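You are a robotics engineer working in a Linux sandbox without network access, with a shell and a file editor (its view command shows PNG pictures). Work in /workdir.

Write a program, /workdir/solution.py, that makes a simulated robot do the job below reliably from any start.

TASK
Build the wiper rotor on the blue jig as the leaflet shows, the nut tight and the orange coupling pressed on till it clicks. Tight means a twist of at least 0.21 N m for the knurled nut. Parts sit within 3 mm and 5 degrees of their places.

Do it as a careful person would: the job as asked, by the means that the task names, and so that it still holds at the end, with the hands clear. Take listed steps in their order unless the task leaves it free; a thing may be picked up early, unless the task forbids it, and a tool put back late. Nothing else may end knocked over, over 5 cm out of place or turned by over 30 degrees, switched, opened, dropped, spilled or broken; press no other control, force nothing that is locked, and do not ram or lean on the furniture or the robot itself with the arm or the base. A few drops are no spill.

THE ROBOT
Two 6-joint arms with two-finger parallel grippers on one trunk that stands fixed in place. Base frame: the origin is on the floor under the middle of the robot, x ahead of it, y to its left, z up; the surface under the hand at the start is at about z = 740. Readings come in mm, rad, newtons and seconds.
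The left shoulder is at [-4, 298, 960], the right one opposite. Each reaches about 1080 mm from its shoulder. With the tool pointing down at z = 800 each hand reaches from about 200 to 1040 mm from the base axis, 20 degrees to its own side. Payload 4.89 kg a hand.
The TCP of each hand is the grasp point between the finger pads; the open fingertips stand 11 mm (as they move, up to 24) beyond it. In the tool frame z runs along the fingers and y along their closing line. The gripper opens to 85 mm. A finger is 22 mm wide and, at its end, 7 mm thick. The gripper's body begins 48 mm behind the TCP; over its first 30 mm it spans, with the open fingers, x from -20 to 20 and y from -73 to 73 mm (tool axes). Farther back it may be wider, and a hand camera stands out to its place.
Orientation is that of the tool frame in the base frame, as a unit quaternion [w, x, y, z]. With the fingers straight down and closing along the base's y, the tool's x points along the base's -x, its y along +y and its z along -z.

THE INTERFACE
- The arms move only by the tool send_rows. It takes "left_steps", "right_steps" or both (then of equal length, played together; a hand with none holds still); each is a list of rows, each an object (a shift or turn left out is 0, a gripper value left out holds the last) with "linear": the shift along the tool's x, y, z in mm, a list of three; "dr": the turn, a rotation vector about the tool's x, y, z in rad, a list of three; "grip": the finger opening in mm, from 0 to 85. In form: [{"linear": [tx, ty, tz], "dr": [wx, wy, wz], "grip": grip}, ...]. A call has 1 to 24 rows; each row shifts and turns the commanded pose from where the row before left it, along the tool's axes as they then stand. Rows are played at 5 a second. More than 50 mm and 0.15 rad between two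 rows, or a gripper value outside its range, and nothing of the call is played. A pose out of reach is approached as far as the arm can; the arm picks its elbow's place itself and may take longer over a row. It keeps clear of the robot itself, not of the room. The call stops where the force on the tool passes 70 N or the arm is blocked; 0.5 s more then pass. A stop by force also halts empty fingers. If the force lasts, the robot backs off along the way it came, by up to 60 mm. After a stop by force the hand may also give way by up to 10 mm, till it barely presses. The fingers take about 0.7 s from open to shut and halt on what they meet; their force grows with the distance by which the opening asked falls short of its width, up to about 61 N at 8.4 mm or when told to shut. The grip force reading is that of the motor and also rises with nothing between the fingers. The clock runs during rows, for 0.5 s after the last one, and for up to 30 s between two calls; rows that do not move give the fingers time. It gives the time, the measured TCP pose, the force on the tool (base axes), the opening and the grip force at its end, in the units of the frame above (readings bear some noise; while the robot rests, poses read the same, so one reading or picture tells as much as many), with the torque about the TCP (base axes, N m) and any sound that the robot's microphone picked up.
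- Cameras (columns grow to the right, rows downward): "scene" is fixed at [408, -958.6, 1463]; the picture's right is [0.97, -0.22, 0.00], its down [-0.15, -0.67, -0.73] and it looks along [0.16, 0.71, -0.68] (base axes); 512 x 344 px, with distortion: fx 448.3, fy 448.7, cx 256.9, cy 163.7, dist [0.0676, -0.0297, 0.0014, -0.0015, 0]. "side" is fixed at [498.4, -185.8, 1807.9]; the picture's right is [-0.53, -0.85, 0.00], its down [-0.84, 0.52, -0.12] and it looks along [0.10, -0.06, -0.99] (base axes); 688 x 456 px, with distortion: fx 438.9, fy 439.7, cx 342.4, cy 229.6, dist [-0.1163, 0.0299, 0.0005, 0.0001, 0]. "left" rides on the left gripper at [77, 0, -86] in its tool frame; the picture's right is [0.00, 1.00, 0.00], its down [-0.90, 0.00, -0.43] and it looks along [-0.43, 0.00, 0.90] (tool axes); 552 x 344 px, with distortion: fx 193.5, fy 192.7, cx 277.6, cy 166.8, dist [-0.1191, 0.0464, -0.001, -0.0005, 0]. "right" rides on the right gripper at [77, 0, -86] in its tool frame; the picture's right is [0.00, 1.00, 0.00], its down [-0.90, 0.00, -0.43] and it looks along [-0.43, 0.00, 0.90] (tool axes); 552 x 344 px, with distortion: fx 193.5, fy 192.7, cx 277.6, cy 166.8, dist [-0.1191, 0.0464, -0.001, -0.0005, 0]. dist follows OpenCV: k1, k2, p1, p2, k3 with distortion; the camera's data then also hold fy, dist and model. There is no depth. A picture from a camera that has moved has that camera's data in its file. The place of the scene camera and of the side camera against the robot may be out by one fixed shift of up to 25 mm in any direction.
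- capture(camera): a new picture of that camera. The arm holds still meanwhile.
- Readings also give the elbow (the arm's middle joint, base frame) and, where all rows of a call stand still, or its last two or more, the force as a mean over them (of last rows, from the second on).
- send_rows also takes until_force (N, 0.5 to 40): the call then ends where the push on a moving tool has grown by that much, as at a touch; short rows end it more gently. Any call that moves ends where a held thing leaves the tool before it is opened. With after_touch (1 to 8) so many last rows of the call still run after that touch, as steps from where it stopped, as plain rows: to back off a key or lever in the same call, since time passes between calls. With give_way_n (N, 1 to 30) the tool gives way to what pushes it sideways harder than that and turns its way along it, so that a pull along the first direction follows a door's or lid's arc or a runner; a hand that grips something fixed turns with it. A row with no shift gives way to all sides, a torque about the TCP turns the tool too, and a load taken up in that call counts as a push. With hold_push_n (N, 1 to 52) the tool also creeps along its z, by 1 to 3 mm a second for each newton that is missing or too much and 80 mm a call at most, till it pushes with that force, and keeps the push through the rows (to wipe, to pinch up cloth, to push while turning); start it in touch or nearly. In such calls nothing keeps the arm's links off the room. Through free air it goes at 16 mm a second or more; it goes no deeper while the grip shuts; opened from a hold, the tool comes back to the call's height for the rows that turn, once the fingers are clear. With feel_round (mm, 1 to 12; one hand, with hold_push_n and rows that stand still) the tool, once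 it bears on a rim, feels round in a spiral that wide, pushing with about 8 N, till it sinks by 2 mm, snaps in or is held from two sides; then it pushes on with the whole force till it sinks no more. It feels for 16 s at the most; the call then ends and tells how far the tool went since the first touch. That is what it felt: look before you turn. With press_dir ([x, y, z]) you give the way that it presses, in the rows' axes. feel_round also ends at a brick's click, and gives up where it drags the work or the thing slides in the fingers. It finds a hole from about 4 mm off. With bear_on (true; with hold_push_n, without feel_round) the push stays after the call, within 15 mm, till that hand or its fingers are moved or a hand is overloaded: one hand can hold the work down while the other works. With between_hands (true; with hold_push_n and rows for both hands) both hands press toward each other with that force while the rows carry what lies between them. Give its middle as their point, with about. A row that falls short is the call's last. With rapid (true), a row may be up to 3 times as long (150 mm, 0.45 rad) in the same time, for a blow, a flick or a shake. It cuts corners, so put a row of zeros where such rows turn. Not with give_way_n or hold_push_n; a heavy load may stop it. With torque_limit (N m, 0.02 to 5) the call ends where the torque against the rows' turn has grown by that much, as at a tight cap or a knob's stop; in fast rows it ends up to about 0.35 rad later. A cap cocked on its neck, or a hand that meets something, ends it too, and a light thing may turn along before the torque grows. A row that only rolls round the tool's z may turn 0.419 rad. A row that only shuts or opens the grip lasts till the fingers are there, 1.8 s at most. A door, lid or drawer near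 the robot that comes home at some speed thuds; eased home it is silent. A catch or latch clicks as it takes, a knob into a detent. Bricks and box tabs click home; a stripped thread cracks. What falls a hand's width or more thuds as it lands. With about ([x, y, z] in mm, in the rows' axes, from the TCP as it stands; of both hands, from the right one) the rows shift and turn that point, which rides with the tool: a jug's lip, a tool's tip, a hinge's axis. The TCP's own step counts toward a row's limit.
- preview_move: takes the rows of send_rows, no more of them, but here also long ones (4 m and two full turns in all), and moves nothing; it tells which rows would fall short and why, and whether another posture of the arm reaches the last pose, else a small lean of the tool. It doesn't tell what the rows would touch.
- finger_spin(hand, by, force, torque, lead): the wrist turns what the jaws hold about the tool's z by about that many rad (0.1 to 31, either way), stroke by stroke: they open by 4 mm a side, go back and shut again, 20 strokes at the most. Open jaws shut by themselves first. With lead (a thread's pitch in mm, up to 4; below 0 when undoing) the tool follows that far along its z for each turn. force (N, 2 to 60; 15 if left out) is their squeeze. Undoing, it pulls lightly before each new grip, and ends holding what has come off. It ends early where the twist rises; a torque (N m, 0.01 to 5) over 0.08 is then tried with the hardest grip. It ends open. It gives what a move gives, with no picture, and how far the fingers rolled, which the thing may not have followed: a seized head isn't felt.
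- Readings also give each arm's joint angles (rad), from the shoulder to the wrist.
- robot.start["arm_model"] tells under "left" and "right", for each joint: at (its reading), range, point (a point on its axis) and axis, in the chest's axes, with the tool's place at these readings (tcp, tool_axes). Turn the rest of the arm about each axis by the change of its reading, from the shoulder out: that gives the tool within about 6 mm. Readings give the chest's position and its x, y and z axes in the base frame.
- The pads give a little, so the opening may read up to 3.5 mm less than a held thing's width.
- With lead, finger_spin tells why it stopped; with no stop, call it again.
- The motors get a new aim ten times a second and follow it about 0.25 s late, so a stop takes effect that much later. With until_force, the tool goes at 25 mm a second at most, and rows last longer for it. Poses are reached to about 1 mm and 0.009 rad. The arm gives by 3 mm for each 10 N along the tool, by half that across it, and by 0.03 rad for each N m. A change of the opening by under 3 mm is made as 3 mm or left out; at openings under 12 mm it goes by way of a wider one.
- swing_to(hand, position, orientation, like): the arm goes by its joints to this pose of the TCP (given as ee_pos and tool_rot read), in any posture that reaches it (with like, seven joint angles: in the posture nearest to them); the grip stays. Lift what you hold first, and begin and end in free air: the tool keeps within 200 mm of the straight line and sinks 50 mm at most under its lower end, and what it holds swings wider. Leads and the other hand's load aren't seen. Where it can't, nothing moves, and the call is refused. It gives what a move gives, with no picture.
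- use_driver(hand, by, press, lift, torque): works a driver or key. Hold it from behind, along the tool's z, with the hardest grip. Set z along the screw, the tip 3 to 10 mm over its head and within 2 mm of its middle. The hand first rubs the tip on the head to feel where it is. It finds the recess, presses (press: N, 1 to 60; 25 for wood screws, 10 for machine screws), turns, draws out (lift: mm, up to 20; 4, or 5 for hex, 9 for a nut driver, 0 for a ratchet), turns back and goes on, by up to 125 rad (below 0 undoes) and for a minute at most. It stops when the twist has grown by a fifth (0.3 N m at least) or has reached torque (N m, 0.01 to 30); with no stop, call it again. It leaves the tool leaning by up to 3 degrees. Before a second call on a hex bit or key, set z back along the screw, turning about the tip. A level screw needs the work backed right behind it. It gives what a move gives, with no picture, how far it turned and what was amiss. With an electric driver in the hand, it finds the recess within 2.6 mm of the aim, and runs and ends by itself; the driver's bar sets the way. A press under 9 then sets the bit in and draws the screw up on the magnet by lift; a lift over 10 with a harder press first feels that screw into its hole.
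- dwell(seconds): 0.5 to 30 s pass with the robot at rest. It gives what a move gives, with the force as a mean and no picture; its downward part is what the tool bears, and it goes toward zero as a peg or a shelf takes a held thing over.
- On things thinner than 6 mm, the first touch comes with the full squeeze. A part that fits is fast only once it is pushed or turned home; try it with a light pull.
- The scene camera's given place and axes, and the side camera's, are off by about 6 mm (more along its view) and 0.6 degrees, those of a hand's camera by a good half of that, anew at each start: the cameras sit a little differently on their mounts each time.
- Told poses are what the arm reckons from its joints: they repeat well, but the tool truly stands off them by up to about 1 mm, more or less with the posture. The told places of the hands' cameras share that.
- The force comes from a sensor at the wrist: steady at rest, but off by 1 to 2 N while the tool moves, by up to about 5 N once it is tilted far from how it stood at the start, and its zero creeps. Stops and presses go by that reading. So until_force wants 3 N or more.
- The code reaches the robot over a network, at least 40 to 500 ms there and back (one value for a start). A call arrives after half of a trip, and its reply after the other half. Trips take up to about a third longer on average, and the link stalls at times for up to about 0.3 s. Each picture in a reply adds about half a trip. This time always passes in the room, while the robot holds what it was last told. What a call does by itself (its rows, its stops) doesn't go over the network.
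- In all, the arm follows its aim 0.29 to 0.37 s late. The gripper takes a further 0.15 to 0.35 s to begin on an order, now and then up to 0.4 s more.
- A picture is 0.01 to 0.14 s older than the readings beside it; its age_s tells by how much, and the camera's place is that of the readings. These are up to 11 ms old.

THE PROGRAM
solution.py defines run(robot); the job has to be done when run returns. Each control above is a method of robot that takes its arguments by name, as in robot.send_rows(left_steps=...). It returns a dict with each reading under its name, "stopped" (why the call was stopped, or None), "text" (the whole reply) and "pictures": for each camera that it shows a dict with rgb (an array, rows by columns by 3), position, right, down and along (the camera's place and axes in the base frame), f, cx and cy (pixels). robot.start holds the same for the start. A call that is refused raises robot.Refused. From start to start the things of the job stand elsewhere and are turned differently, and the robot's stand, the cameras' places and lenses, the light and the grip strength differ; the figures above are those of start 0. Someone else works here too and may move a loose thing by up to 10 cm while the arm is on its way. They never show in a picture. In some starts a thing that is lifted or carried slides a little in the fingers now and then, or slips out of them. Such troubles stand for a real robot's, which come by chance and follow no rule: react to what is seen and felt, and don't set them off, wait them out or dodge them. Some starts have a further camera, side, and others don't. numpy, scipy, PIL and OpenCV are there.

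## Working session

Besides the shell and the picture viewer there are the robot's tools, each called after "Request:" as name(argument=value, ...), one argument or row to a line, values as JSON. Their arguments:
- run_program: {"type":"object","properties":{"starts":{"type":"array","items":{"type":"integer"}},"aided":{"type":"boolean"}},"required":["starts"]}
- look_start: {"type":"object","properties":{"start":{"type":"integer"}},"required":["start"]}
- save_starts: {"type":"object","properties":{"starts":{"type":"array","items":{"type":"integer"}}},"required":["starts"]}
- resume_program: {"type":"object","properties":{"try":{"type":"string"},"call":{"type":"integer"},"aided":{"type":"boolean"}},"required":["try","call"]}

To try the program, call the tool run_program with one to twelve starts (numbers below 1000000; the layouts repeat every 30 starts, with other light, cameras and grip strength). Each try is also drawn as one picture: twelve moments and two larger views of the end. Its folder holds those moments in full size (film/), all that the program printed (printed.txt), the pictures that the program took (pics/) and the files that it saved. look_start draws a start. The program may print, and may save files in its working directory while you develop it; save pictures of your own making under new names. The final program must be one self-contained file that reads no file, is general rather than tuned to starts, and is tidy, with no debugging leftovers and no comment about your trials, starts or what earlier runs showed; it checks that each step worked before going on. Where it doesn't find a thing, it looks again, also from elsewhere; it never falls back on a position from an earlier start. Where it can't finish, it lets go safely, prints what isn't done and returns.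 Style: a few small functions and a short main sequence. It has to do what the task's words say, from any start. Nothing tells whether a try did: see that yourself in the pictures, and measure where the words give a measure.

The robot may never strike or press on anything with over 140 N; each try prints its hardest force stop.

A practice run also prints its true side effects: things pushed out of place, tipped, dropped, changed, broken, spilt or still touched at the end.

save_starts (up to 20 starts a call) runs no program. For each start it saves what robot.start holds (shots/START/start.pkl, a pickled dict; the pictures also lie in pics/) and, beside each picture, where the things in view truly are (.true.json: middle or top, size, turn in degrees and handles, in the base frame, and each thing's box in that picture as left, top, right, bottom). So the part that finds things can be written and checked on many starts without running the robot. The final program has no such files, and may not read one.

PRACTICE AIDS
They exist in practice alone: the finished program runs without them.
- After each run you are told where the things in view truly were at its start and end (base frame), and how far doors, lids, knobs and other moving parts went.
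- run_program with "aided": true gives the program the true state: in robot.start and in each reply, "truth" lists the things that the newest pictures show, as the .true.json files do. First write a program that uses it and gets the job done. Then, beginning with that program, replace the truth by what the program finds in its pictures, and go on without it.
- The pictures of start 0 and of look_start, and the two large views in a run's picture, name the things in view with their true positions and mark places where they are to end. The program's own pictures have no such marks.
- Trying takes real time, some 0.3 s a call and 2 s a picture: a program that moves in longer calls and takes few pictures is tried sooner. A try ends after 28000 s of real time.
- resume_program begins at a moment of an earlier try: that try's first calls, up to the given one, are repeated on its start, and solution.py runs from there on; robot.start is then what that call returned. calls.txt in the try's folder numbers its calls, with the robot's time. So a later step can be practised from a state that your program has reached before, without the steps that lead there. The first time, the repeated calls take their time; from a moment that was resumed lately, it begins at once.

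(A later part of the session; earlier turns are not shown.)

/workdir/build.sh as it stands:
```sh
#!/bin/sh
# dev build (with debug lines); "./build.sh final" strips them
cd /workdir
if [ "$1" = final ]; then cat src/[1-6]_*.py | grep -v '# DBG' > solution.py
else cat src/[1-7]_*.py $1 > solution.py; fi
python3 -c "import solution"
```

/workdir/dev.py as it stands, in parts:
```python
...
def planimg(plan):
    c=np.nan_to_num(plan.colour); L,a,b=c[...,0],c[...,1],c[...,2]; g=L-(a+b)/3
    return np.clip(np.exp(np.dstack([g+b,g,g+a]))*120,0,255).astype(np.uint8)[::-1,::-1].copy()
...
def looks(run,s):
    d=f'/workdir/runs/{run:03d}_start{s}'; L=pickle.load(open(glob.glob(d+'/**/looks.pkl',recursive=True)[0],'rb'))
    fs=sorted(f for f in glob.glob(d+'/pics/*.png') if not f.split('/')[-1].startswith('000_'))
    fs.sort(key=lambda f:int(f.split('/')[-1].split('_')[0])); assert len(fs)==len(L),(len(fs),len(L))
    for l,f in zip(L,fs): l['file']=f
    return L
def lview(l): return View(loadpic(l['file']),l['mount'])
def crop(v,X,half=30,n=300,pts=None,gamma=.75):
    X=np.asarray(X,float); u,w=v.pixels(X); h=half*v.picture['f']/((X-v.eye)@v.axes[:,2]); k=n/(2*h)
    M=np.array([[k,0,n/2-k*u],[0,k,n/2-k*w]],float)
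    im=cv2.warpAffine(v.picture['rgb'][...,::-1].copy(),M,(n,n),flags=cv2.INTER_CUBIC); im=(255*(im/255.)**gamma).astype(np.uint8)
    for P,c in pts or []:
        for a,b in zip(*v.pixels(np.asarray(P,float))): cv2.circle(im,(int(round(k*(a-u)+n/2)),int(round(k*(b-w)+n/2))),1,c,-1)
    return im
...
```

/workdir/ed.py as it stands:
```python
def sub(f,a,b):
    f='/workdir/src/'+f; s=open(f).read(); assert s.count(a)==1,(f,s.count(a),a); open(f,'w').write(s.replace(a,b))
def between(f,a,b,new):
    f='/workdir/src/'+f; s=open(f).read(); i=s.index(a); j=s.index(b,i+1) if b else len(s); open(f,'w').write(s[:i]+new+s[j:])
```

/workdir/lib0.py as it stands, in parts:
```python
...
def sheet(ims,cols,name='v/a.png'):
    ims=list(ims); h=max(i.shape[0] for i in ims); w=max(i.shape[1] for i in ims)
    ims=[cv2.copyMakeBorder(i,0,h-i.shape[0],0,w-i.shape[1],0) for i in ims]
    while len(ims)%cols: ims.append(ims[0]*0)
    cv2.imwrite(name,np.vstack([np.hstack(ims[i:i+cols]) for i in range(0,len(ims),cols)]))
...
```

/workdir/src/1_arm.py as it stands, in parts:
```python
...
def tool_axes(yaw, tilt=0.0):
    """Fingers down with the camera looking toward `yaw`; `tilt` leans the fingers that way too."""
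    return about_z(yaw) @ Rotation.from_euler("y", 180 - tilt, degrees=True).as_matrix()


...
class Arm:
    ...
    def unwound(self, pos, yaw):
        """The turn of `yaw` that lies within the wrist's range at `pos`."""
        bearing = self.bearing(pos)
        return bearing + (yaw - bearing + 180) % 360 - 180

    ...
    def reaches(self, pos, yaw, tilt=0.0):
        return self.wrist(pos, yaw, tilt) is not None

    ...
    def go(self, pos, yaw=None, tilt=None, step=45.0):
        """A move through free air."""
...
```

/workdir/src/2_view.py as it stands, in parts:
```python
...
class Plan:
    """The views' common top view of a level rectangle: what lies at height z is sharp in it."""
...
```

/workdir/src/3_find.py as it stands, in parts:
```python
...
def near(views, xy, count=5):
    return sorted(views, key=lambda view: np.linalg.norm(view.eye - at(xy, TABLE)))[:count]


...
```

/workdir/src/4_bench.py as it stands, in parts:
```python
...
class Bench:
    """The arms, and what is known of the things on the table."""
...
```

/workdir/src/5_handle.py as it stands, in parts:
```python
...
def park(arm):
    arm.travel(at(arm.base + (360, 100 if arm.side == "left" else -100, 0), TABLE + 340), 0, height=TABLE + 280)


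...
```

Request:
run_program(
  starts=[11,9,13],
  aided=true,
)

```text
start 11: the program ran to its end; ended at 313 s after 159 calls; force stops 0; side effects: none; picture: runs/017_start11/film.png
truly, at the start (base frame, mm): rotor shaft middle [405.0, 12.0, 832.0], turned 66.0 degrees; guide rod middle [715.0, -255.0, 811.0], turned -90.0 degrees; thrust bush middle [702.0, -178.0, 746.0], turned -41.0 degrees; wiper roller middle [360.0, -311.0, 756.0], turned -67.0 degrees; wiper roller middle [615.0, -525.0, 756.0], turned 138.0 degrees; wiper roller middle [358.0, -408.0, 756.0], turned 66.0 degrees; guide rod middle [715.0, -300.0, 811.0], turned -90.0 degrees; thrust bush middle [504.0, -518.0, 746.0], turned 11.0 degrees; wiper roller middle [445.0, -263.0, 756.0], turned 23.0 degrees; wiper roller middle [446.0, -536.0, 756.0], turned 167.0 degrees; wiper roller middle [499.0, -577.0, 756.0], turned 154.0 degrees; guide rod middle [715.0, -345.0, 811.0], turned -90.0 degrees; thrust bush middle [629.0, -442.0, 746.0], turned 144.0 degrees; wiper roller middle [579.0, -646.0, 756.0], turned -22.0 degrees; wiper roller middle [572.0, -395.0, 756.0], turned -48.0 degrees; wiper roller middle [719.0, -464.0, 756.0], turned 119.0 degrees
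truly, at the end (base frame, mm): rotor shaft middle [405.0, 12.0, 832.0], turned 66.0 degrees; guide rod middle [796.0, -7.0, 744.0], turned 63.0 degrees; thrust bush middle [702.0, -178.0, 746.0], turned -41.0 degrees; wiper roller middle [372.0, -280.0, 752.0], turned -161.0 degrees; wiper roller middle [615.0, -525.0, 756.0], turned 138.0 degrees; wiper roller middle [347.0, -458.0, 752.0], turned 160.0 degrees; guide rod middle [715.0, -300.0, 811.0], turned -90.0 degrees; thrust bush middle [558.0, -493.0, 749.0], turned -56.0 degrees; wiper roller middle [445.0, -263.0, 756.0], turned 23.0 degrees; wiper roller middle [446.0, -536.0, 756.0], turned 167.0 degrees; wiper roller middle [499.0, -577.0, 756.0], turned 154.0 degrees; guide rod middle [715.0, -345.0, 811.0], turned -90.0 degrees; thrust bush middle [629.0, -442.0, 746.0], turned 144.0 degrees; wiper roller middle [579.0, -646.0, 756.0], turned -22.0 degrees; wiper roller middle [572.0, -395.0, 756.0], turned -48.0 degrees; wiper roller middle [719.0, -464.0, 756.0], turned 119.0 degrees

start 9: the program ran to its end; ended at 270 s after 144 calls; force stops 0; side effects: none; picture: runs/017_start9/film.png
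truly, at the start (base frame, mm): rotor shaft middle [567.0, -50.0, 832.0], turned 124.0 degrees; guide rod middle [815.0, -155.0, 811.0], turned -90.0 degrees; thrust bush middle [767.0, -198.0, 746.0], turned 120.0 degrees; wiper roller middle [742.0, -348.0, 756.0], turned 11.0 degrees; wiper roller middle [681.0, -364.0, 756.0], turned 109.0 degrees; wiper roller middle [622.0, -351.0, 756.0], turned -63.0 degrees; guide rod middle [815.0, -200.0, 811.0], turned -90.0 degrees; thrust bush middle [650.0, -295.0, 746.0], turned 132.0 degrees; wiper roller middle [754.0, -476.0, 756.0], turned -106.0 degrees; wiper roller middle [847.0, -579.0, 756.0], turned 167.0 degrees; wiper roller middle [731.0, -300.0, 756.0], turned -18.0 degrees; guide rod middle [815.0, -245.0, 811.0], turned -90.0 degrees; thrust bush middle [640.0, -424.0, 746.0], turned 37.0 degrees; wiper roller middle [823.0, -358.0, 756.0], turned 124.0 degrees; wiper roller middle [642.0, -546.0, 756.0], turned 122.0 degrees; wiper roller middle [583.0, -537.0, 756.0], turned 111.0 degrees
truly, at the end (base frame, mm): rotor shaft middle [567.0, -50.0, 832.0], turned 124.0 degrees; guide rod middle [621.0, -354.0, 807.0], turned -91.0 degrees; thrust bush middle [767.0, -198.0, 746.0], turned 120.0 degrees; wiper roller middle [742.0, -348.0, 756.0], turned 11.0 degrees; wiper roller middle [681.0, -364.0, 756.0], turned 109.0 degrees; wiper roller middle [526.0, -354.0, 752.0], turned -172.0 degrees; guide rod middle [815.0, -200.0, 811.0], turned -90.0 degrees; thrust bush middle [650.0, -295.0, 746.0], turned 132.0 degrees; wiper roller middle [754.0, -476.0, 756.0], turned -106.0 degrees; wiper roller middle [847.0, -579.0, 756.0], turned 167.0 degrees; wiper roller middle [731.0, -300.0,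 756.0], turned -18.0 degrees; guide rod middle [815.0, -245.0, 811.0], turned -90.0 degrees; thrust bush middle [616.0, -414.0, 749.0], turned -45.0 degrees; wiper roller middle [823.0, -358.0, 756.0], turned 124.0 degrees; wiper roller middle [642.0, -546.0, 756.0], turned 122.0 degrees; wiper roller middle [550.0, -540.0, 752.0], turned 161.0 degrees

start 13: the program ran to its end; ended at 229 s after 129 calls; force stops 0; side effects: none; picture: runs/017_start13/film.png
truly, at the start (base frame, mm): rotor shaft middle [425.0, -97.0, 832.0], turned -117.0 degrees; guide rod middle [815.0, -155.0, 811.0], turned -90.0 degrees; thrust bush middle [750.0, -435.0, 746.0], turned 75.0 degrees; wiper roller middle [634.0, -116.0, 756.0], turned 88.0 degrees; wiper roller middle [685.0, -378.0, 756.0], turned -16.0 degrees; wiper roller middle [808.0, -398.0, 756.0], turned -107.0 degrees; guide rod middle [815.0, -200.0, 811.0], turned -90.0 degrees; thrust bush middle [768.0, -208.0, 746.0], turned -20.0 degrees; wiper roller middle [631.0, -477.0, 756.0], turned 161.0 degrees; wiper roller middle [748.0, -329.0, 756.0], turned -177.0 degrees; wiper roller middle [534.0, -480.0, 756.0], turned 79.0 degrees; guide rod middle [815.0, -245.0, 811.0], turned -90.0 degrees; thrust bush middle [763.0, -369.0, 746.0], turned 165.0 degrees; wiper roller middle [433.0, -284.0, 756.0], turned 107.0 degrees; wiper roller middle [721.0, -623.0, 756.0], turned -126.0 degrees; wiper roller middle [710.0, -515.0, 756.0], turned 77.0 degrees
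truly, at the end (base frame, mm): rotor shaft middle [425.0, -97.0, 832.0], turned -117.0 degrees; guide rod middle [765.0, -55.0, 751.0], turned 59.0 degrees; thrust bush middle [806.0, -469.0, 749.0], turned -46.0 degrees; wiper roller middle [634.0, -116.0, 756.0], turned 88.0 degrees; wiper roller middle [685.0, -378.0, 756.0], turned -16.0 degrees; wiper roller middle [808.0, -398.0, 756.0], turned -107.0 degrees; guide rod middle [815.0, -200.0, 811.0], turned -90.0 degrees; thrust bush middle [768.0, -208.0, 746.0], turned -20.0 degrees; wiper roller middle [631.0, -477.0, 756.0], turned 161.0 degrees; wiper roller middle [748.0, -329.0, 756.0], turned -177.0 degrees; wiper roller middle [534.0, -480.0, 756.0], turned 79.0 degrees; guide rod middle [815.0, -245.0, 811.0], turned -90.0 degrees; thrust bush middle [763.0, -369.0, 746.0], turned 165.0 degrees; wiper roller middle [433.0, -284.0, 756.0], turned 107.0 degrees; wiper roller middle [721.0, -623.0, 756.0], turned -126.0 degrees; wiper roller middle [710.0, -515.0, 756.0], turned 77.0 degrees
```

```bash
cd /workdir; for s in 11 9 13; do echo == $s; grep -vE "^#[0-9]+ (star|rods|hover)" runs/017_start$s/log.txt | cut -c1-250 | tail -32; done
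```

```text
== 11
#15 mount [1.08, -0.6, -3.09, -0.21, 0.62, 0.15] 0.32 [575.02, -299.53, -0.07]
#15 jig [ 575.  -299.5] yaw -0.1 sc 0.00 rack [ 715.1 -299.5] yaw -0.1 sc 0.92 leaflet [ 760.1 -302.5] yaw -0.1 sc 0.93
#30 found roller [ 572. -395.] yaw 0.0 sc 0.98 roller [ 446. -263.] yaw 0.0 sc 0.96 rod [ 715.3 -299.9] yaw 0.0 sc 0.65 disc [ 594.5 -156.5] yaw 0.0 sc 0.82 rod [ 714.5 -254.3] yaw 0.0 sc 0.64 nut [ 509.4 -431.2] yaw 0.0 sc 0.76 rod [ 715.4 -344.5] y
#30 lay roller [ 357.5 -407. ] yaw 0.0 sc 0.97 -67.5 26.21
#38 gripped [355.5, -399.5, 782.8] [0.41, 0.23, 11.73] 23.2 17.9 [-0.1, 0.9, 2.3]
#44     right [355.4, -434.0, 763.6] F [1.2, 1.9, 2.7] w 23.2 [] stopped in row 17 (right hand): TOUCH
#47 lay bush [ 504.4 -517.7] yaw 0.0 sc 0.50 -7.5 12.47
#54 gripped [494.5, -516.5, 770.0] [-0.11, 0.02, 0.43] 17.6 17.7 [0.9, 0.5, 1.5]
#59     right [539.9, -504.0, 763.5] F [0.8, 0.6, 1.4] w 17.6 [] stopped in row 17 (right hand): TOUCH
#62 lay rod [ 714.5 -254.3] yaw 0.0 sc 0.64 -15.0 14.64
#68 gripped [704.1, -252.1, 863.1] [-0.7, -0.41, 0.03] 8.0 31.2 [1.0, 1.0, 1.3]
#73     right [750.5, 15.9, 763.2] F [1.2, 0.7, 3.5] w 8.0 [] stopped in row 17 (right hand): TOUCH
#76 lay roller [ 360.5 -309.5] yaw 0.0 sc 0.95 -45.0 45.33
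#84 gripped [354.3, -303.8, 771.2] [-0.25, 0.62, 0.13] 23.6 17.5 [0.5, 1.1, 2.2]
#88     right [375.3, -295.0, 763.2] F [0.8, 0.2, 0.6] w 23.6 [] stopped in row 17 (right hand): TOUCH
#91 lay coupling [ 681.7 -563.2] yaw 0.0 sc 0.74 -22.5 26.76
#98 gripped [672.6, -558.9, 772.2] [0.47, 0.13, 0.13] 25.6 17.4 [0.4, 0.5, 1.8]
#102     right [710.7, -605.0, 763.5] F [-0.3, 0.9, 1.3] w 25.6 [] stopped in row 17 (right hand): TOUCH
#120 found roller [ 572. -395.] yaw 0.0 sc 0.98 roller [ 446. -263.] yaw 0.0 sc 0.95 rod [ 714.1 -299.3] yaw 0.0 sc 0.68 disc [ 594.5 -156.5] yaw 0.0 sc 0.73 rod [ 714.8 -343.9] yaw 0.0 sc 0.74 nut [ 509.2 -431.8] yaw 0.0 sc 0.70 bush [ 629.1 -442.1]
#135 found roller [ 572. -395.] yaw 0.0 sc 0.97 roller [ 446. -263.] yaw 0.0 sc 0.95 rod [ 714.5 -299.3] yaw 0.0 sc 0.64 disc [ 594.5 -156.5] yaw 0.0 sc 0.82 rod [ 713.  -343.7] yaw 0.0 sc 0.64 nut [ 509.2 -431.8] yaw 0.0 sc 0.73 bush [ 628.8 -442.1]
#135 FALLEN {'name': 'guide rod', 'centre': [796.0, -7.0, 744.0], 'size': [8.0, 8.0, 134.0], 'yaw': 63.0, 'tilt': 90, 'foot_top_z': [739.0, 749.0]}
#135 FALLEN {'name': 'wiper roller', 'centre': [372.0, -280.0, 752.0], 'size': [24.0, 24.0, 32.0], 'yaw': -161.0, 'tilt': 90, 'foot_top_z': [736.0, 768.0]}
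#135 FALLEN {'name': 'wiper roller', 'centre': [347.0, -458.0, 752.0], 'size': [24.0, 24.0, 32.0], 'yaw': 160.0, 'tilt': 90, 'foot_top_z': [735.0, 769.0]}
#135 FALLEN {'name': 'thrust bush', 'centre': [558.0, -493.0, 749.0], 'size': [18.0, 18.0, 12.0], 'yaw': -56.0, 'tilt': 90, 'foot_top_z': [738.0, 760.0]}
== 9
#15 mount [-2.62, 1.79, -4.23, -0.23, 0.4, -0.07] 0.37 [674.85, -199.12, 0.06]
#15 jig [ 674.9 -199.1] yaw 0.1 sc 0.00 rack [ 815.2 -198.9] yaw 0.0 sc 0.91 leaflet [ 875.2 -198.9] yaw 0.0 sc 0.90
#30 found bush [ 767.4 -197.6] yaw 0.0 sc 0.49 bush [ 650.1 -294. ] yaw 0.0 sc 0.53 roller [ 730.4 -297.6] yaw 0.0 sc 0.96 nut [ 567.4 -288.6] yaw 0.0 sc 0.70 rod [ 815.  -198.9] yaw 0.0 sc 0.66 rod [ 814.6 -243.5] yaw 0.0 sc 0.66 rod [ 815.6 -154.1]
#30 lay roller [ 583.4 -534.6] yaw 0.0 sc 0.92 -30.0 30.8
#37 gripped [577.1, -532.6, 771.1] [0.45, -0.48, 0.03] 23.6 17.5 [0.3, 0.5, 1.7]
#42     right [565.1, -529.2, 763.6] F [0.3, -1.5, -0.3] w 23.6 [] stopped in row 17 (right hand): TOUCH
#45 lay bush [ 639.4 -423. ] yaw 0.0 sc 0.52 -7.5 12.62
#52 gripped [630.0, -421.9, 769.5] [0.31, 0.12, -0.07] 17.2 18.4 [0.7, 0.8, 2.0]
#57     right [600.1, -428.7, 763.7] F [1.5, 1.6, 2.6] w 17.2 [] stopped in row 17 (right hand): TOUCH
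#60 lay rod [ 815.6 -154.1] yaw 0.0 sc 0.64 -15.0 13.24
#66 gripped [805.9, -152.2, 862.8] [0.06, -0.67, -0.27] 7.9 31.0 [0.3, 0.8, 1.8]
#71 lay failed the hand did not get to its place
#71 lay roller [ 622.4 -350.1] yaw 0.0 sc 0.96 -7.5 21.05
#73     right [612.3, -349.3, 987.3] F [0.9, 1.3, 1.8] w 36.8 ['heard: thud'] 
#78 gripped [614.3, -351.1, 771.7] [0.27, -0.46, 0.63] 24.0 17.7 [0.6, 0.6, 2.2]
#82     right [529.7, -370.3, 763.6] F [0.5, 0.5, 1.4] w 24.0 [] stopped in row 17 (right hand): TOUCH
#85 lay coupling [ 822.4 -458.3] yaw 0.0 sc 0.60 -15.0 19.8
#92 gripped [813.1, -457.3, 771.8] [0.58, -0.15, -0.27] 25.6 17.7 [0.6, 0.6, 1.7]
#96 lay failed the hand did not get to its place
#97     right [845.8, -483.0, 1057.9] F [-0.3, -0.9, -0.5] w 85.2 ['heard: thud'] 
#111 found bush [ 767.  -196.6] yaw 0.0 sc 0.49 bush [ 650.  -293.8] yaw 0.0 sc 0.47 roller [ 730.4 -297.6] yaw 0.0 sc 0.97 nut [ 567.  -288.7] yaw 0.0 sc 0.73 rod [ 817.8 -198.5] yaw 0.0 sc 0.68 rod [ 814.4 -243.3] yaw 0.0 sc 0.71 disc [733.4 -48.6]
#126 found bush [ 766.9 -197.1] yaw 0.0 sc 0.49 bush [ 649.9 -294.1] yaw 0.0 sc 0.52 roller [ 730.4 -299.1] yaw 0.0 sc 0.96 rod [ 812.8 -198.7] yaw 0.0 sc 0.63 nut [ 567.2 -288.9] yaw 0.0 sc 0.66 rod [ 814.8 -243.9] yaw 0.0 sc 0.64 disc [733.4 -48.6]
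#126 FALLEN {'name': 'wiper roller', 'centre': [526.0, -354.0, 752.0], 'size': [24.0, 24.0, 32.0], 'yaw': -172.0, 'tilt': 90, 'foot_top_z': [735.0, 769.0]}
#126 FALLEN {'name': 'thrust bush', 'centre': [616.0, -414.0, 749.0], 'size': [18.0, 18.0, 12.0], 'yaw': -45.0, 'tilt': 90, 'foot_top_z': [736.0, 762.0]}
#126 FALLEN {'name': 'wiper roller', 'centre': [550.0, -540.0, 752.0], 'size': [24.0, 24.0, 32.0], 'yaw': 161.0, 'tilt': 90, 'foot_top_z': [738.0, 766.0]}
== 13
#16 mount [-0.46, 0.93, -1.73, 0.39, -0.07, 0.2] 0.32 [674.26, -199.35, 0.13]
#16 jig [ 674.3 -199.4] yaw 0.1 sc 0.00 rack [ 814.6 -198.7] yaw 0.2 sc 0.90 leaflet [ 874.6 -201.7] yaw 0.2 sc 0.89
#31 found roller [ 632.3 -116.4] yaw 0.0 sc 0.96 bush [ 767.  -207.9] yaw 0.0 sc 0.55 coupling [ 661.6 -293. ] yaw 0.0 sc 0.66 rod [ 814.4 -199.1] yaw 0.0 sc 0.65 rod [ 814.5 -243.9] yaw 0.0 sc 0.66 rod [ 814.6 -154.3] yaw 0.0 sc 0.62 roller [ 747.8 
#31 lay roller [ 431.3 -284.4] yaw 0.0 sc 0.95 0.0 83.98
#36 lay failed the hand did not get to its place
#37 lay bush [ 748.9 -435.3] yaw 0.0 sc 0.62 -15.0 24.26
#44 gripped [738.8, -433.1, 769.8] [0.01, -0.27, 0.23] 17.9 18.9 [3.9, -0.5, 0.4]
#49     right [789.0, -484.7, 763.5] F [4.9, -1.0, 1.6] w 17.9 [] stopped in row 17 (right hand): TOUCH
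#52 lay rod [ 814.6 -154.3] yaw 0.0 sc 0.62 -15.0 13.52
#58 gripped [805.0, -151.4, 862.8] [0.1, 0.32, -0.27] 8.1 39.5 [3.6, -1.0, 1.2]
#63     right [719.8, -29.1, 763.1] F [4.9, -0.5, 3.3] w 8.1 [] stopped in row 17 (right hand): TOUCH
#66 lay roller [ 431.3 -284.4] yaw 0.0 sc 0.95 0.0 83.98
#72 lay failed the hand did not get to its place
#73 lay coupling [ 661.6 -293. ] yaw 0.0 sc 0.66 82.5 8.33
#80 gripped [660.5, -303.4, 771.8] [0.5, 0.1, -0.27] 26.0 18.3 [0.8, -1.0, -0.3]
#84     right [609.2, -348.8, 764.8] F [0.0, 0.7, 1.1] w 26.0 [] stopped in row 17 (right hand): TOUCH
#102 found roller [ 632.3 -116.4] yaw 0.0 sc 0.89 bush [ 767.1 -207.8] yaw 0.0 sc 0.51 rod [ 816.8 -198.7] yaw 0.0 sc 0.66 rod [ 814.9 -243.7] yaw 0.0 sc 0.74 roller [ 747.8 -329.4] yaw 0.0 sc 0.93 roller [ 684.8 -377.4] yaw 0.0 sc 0.96 coupling [ 60
#117 found bush [ 767.  -207.6] yaw 0.0 sc 0.49 roller [ 632.3 -114.9] yaw 0.0 sc 0.96 rod [ 815.2 -198.9] yaw 0.0 sc 0.62 rod [ 813.7 -243.9] yaw 0.0 sc 0.65 roller [ 747.8 -329.4] yaw 0.0 sc 0.95 roller [ 684.8 -377.4] yaw 0.0 sc 0.96 coupling [ 60
#117 FALLEN {'name': 'guide rod', 'centre': [765.0, -55.0, 751.0], 'size': [8.0, 8.0, 134.0], 'yaw': 59.0, 'tilt': 96, 'foot_top_z': [739.0, 763.0]}
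#117 FALLEN {'name': 'thrust bush', 'centre': [806.0, -469.0, 749.0], 'size': [18.0, 18.0, 12.0], 'yaw': -46.0, 'tilt': 90, 'foot_top_z': [739.0, 759.0]}
```

```bash
cd /workdir && sed -n '33,37p;69,73p' runs/017_start13/calls.txt | cut -c1-420; sed -n '68,72p;94,97p' runs/017_start9/calls.txt | cut -c1-420; sed -n '36,38p' runs/017_start11/calls.txt | cut -c1-420
```

```text
33 53.2 s send_rows
34 54.6 s send_rows
35 55.5 s send_rows
36 56.5 s send_rows
37 58.0 s send_rows
69 139.0 s send_rows
70 140.5 s send_rows
71 141.5 s send_rows
72 142.4 s send_rows
73 143.9 s send_rows
68 147.0 s send_rows
69 148.0 s send_rows
70 149.0 s send_rows
71 150.0 s send_rows
72 154.7 s send_rows
94 206.6 s send_rows
95 207.7 s send_rows
96 208.8 s send_rows
97 211.0 s send_rows
36 64.2 s send_rows
37 66.2 s send_rows
38 68.1 s send_rows
```

```bash
cd /workdir && cat > t24.py <<'E'
from dev import *
ims=[]
for s in (11,9,13):
    L=looks(17,s); C=[l for l in L if l['tag'] and l['tag'][0]=='close']; SV=[lview(l) for l in L if l['tag'] and l['tag'][0]=='survey'][-14:]
    F={}
    for l in L[-30:]:
        for t in l['truth']:
            if t['tilt']>45: F[tuple(t['centre'])]=t
    for i,t in enumerate(F.values()):
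        c=np.array(t['centre']); h=90 if 'rod' in t['name'] else 36
        ims.append(cv2.resize(planimg(Plan(SV,c[:2]-h,c[:2]+h,c[2],h/60)),(220,220)))
        V=near([lview(l) for l in C],c[:2],3)
        ims.append(cv2.resize(planimg(Plan(V,c[:2]-h,c[:2]+h,c[2],h/60)),(220,220)))
        ims.append(crop(V[0],c,h,220))
sheet(ims,6)
E
python3 t24.py
```

```text
(no output)
```

View /workdir/v/a.png

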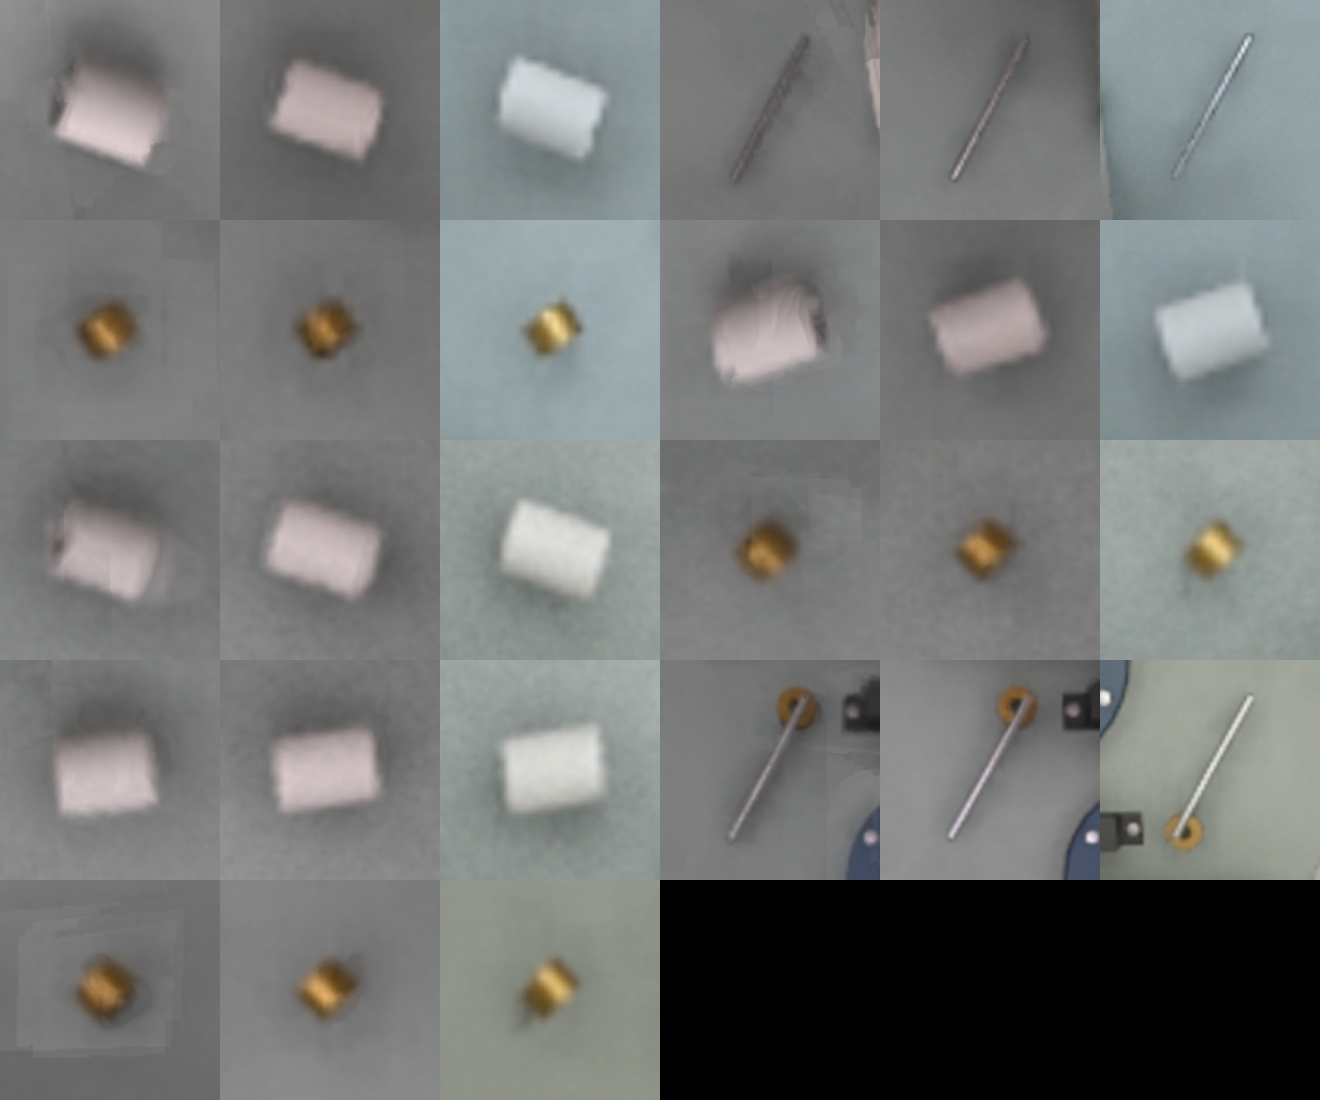

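```bash
cd /workdir
cat > src/9_prev.py <<'E'


def run(robot):
    import pickle
    bench = Bench(robot)
    park(bench.left)
    arm = bench.arm
    arm.go(np.array([600, -300, 985.0]), 0)
    rng, out = np.random.default_rng(1), []
    while len(out) < 500:
        pos = np.array([rng.uniform(300, 1020) if rng.random() < 0.5 else rng.uniform(300, 520), rng.uniform(-780, 200), rng.choice([770, 860, 985, 1060])])
        yaw, tilt = rng.uniform(-180, 180), rng.choice([0, 0, 18, -18, 38, -52, 34])
        if not arm.reaches(pos, yaw, tilt):
            continue
        yaw = arm.unwound(pos, yaw)
        rows, axes = [], arm.aim_axes
        for s in np.arange(1, 9) / 8:
            then = tool_axes(arm.yaw + s * (yaw - arm.yaw), s * tilt)
            rows.append({"linear": (axes.T @ (pos - arm.aim) / 8).tolist(), "dr": Rotation.from_matrix(axes.T @ then).as_rotvec().tolist()})
            axes = then
        r = robot.preview_move(right_steps=rows)
        out.append((pos, yaw, tilt, r["text"]))
    pickle.dump(out, open("prev.pkl", "wb"))
    print(r.keys())
E
./build.sh src/9_prev.py
```

```text
(no output)
```

Request:
run_program(
  starts=[13],
)

```text
start 13: the program ran to its end; ended at 57 s after 503 calls; force stops 0; side effects: none; picture: runs/018_start13/film.png
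truly, at the start (base frame, mm): rotor shaft middle [425.0, -97.0, 832.0], turned -117.0 degrees; guide rod middle [815.0, -155.0, 811.0], turned -90.0 degrees; thrust bush middle [750.0, -435.0, 746.0], turned 75.0 degrees; wiper roller middle [634.0, -116.0, 756.0], turned 88.0 degrees; wiper roller middle [685.0, -378.0, 756.0], turned -16.0 degrees; wiper roller middle [808.0, -398.0, 756.0], turned -107.0 degrees; guide rod middle [815.0, -200.0, 811.0], turned -90.0 degrees; thrust bush middle [768.0, -208.0, 746.0], turned -20.0 degrees; wiper roller middle [631.0, -477.0, 756.0], turned 161.0 degrees; wiper roller middle [748.0, -329.0, 756.0], turned -177.0 degrees; wiper roller middle [534.0, -480.0, 756.0], turned 79.0 degrees; guide rod middle [815.0, -245.0, 811.0], turned -90.0 degrees; thrust bush middle [763.0, -369.0, 746.0], turned 165.0 degrees; wiper roller middle [433.0, -284.0, 756.0], turned 107.0 degrees; wiper roller middle [721.0, -623.0, 756.0], turned -126.0 degrees; wiper roller middle [710.0, -515.0, 756.0], turned 77.0 degrees
truly, at the end (base frame, mm): rotor shaft middle [425.0, -97.0, 832.0], turned -117.0 degrees; guide rod middle [815.0, -155.0, 811.0], turned -90.0 degrees; thrust bush middle [750.0, -435.0, 746.0], turned 75.0 degrees; wiper roller middle [634.0, -116.0, 756.0], turned 88.0 degrees; wiper roller middle [685.0, -378.0, 756.0], turned -16.0 degrees; wiper roller middle [808.0, -398.0, 756.0], turned -107.0 degrees; guide rod middle [815.0, -200.0, 811.0], turned -90.0 degrees; thrust bush middle [768.0, -208.0, 746.0], turned -20.0 degrees; wiper roller middle [631.0, -477.0, 756.0], turned 161.0 degrees; wiper roller middle [748.0, -329.0, 756.0], turned -177.0 degrees; wiper roller middle [534.0, -480.0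, 756.0], turned 79.0 degrees; guide rod middle [815.0, -245.0, 811.0], turned -90.0 degrees; thrust bush middle [763.0, -369.0, 746.0], turned 165.0 degrees; wiper roller middle [433.0, -284.0, 756.0], turned 107.0 degrees; wiper roller middle [721.0, -623.0, 756.0], turned -126.0 degrees; wiper roller middle [710.0, -515.0, 756.0], turned 77.0 degrees
dict_keys(['stopped', 'text', 'every row is in reach', 'pictures'])
```

```bash
cd /workdir && cat runs/018_start13/printed.txt; cat > t25.py <<'E'
from dev import *
import re
from collections import Counter
O=pickle.load(open('runs/018_start13/prev.pkl','rb'))
c=Counter(re.sub(r'[\d.]+','N',o[3])[:260] for o in O)
for k,v in c.most_common(14): print(v,repr(k))
E
python3 t25.py
```

```text
dict_keys(['stopped', 'text', 'every row is in reach', 'pictures'])
499 'every row is in reach'
1 "right hand would fall short: row N (row N: the arm can't take that pose from this posture; short by N mm and N rad; no clear posture reaches the last pose from here; it does with the tool turned by [N, N, N] rad about the base axes)"
```

```bash
cd /workdir && wc -l src/*.py && cat build.sh
```

```text
  184 src/1_arm.py
  275 src/2_view.py
  115 src/3_find.py
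  158 src/4_bench.py
  227 src/5_handle.py
  195 src/6_steps.py
   35 src/7_debug.py
   49 src/9_lay.py
   24 src/9_prev.py
 1262 total
#!/bin/sh
# dev build (with debug lines); "./build.sh final" strips them
cd /workdir
if [ "$1" = final ]; then cat src/[1-6]_*.py | grep -v '# DBG' > solution.py
else cat src/[1-7]_*.py $1 > solution.py; fi
python3 -c "import solution"
```

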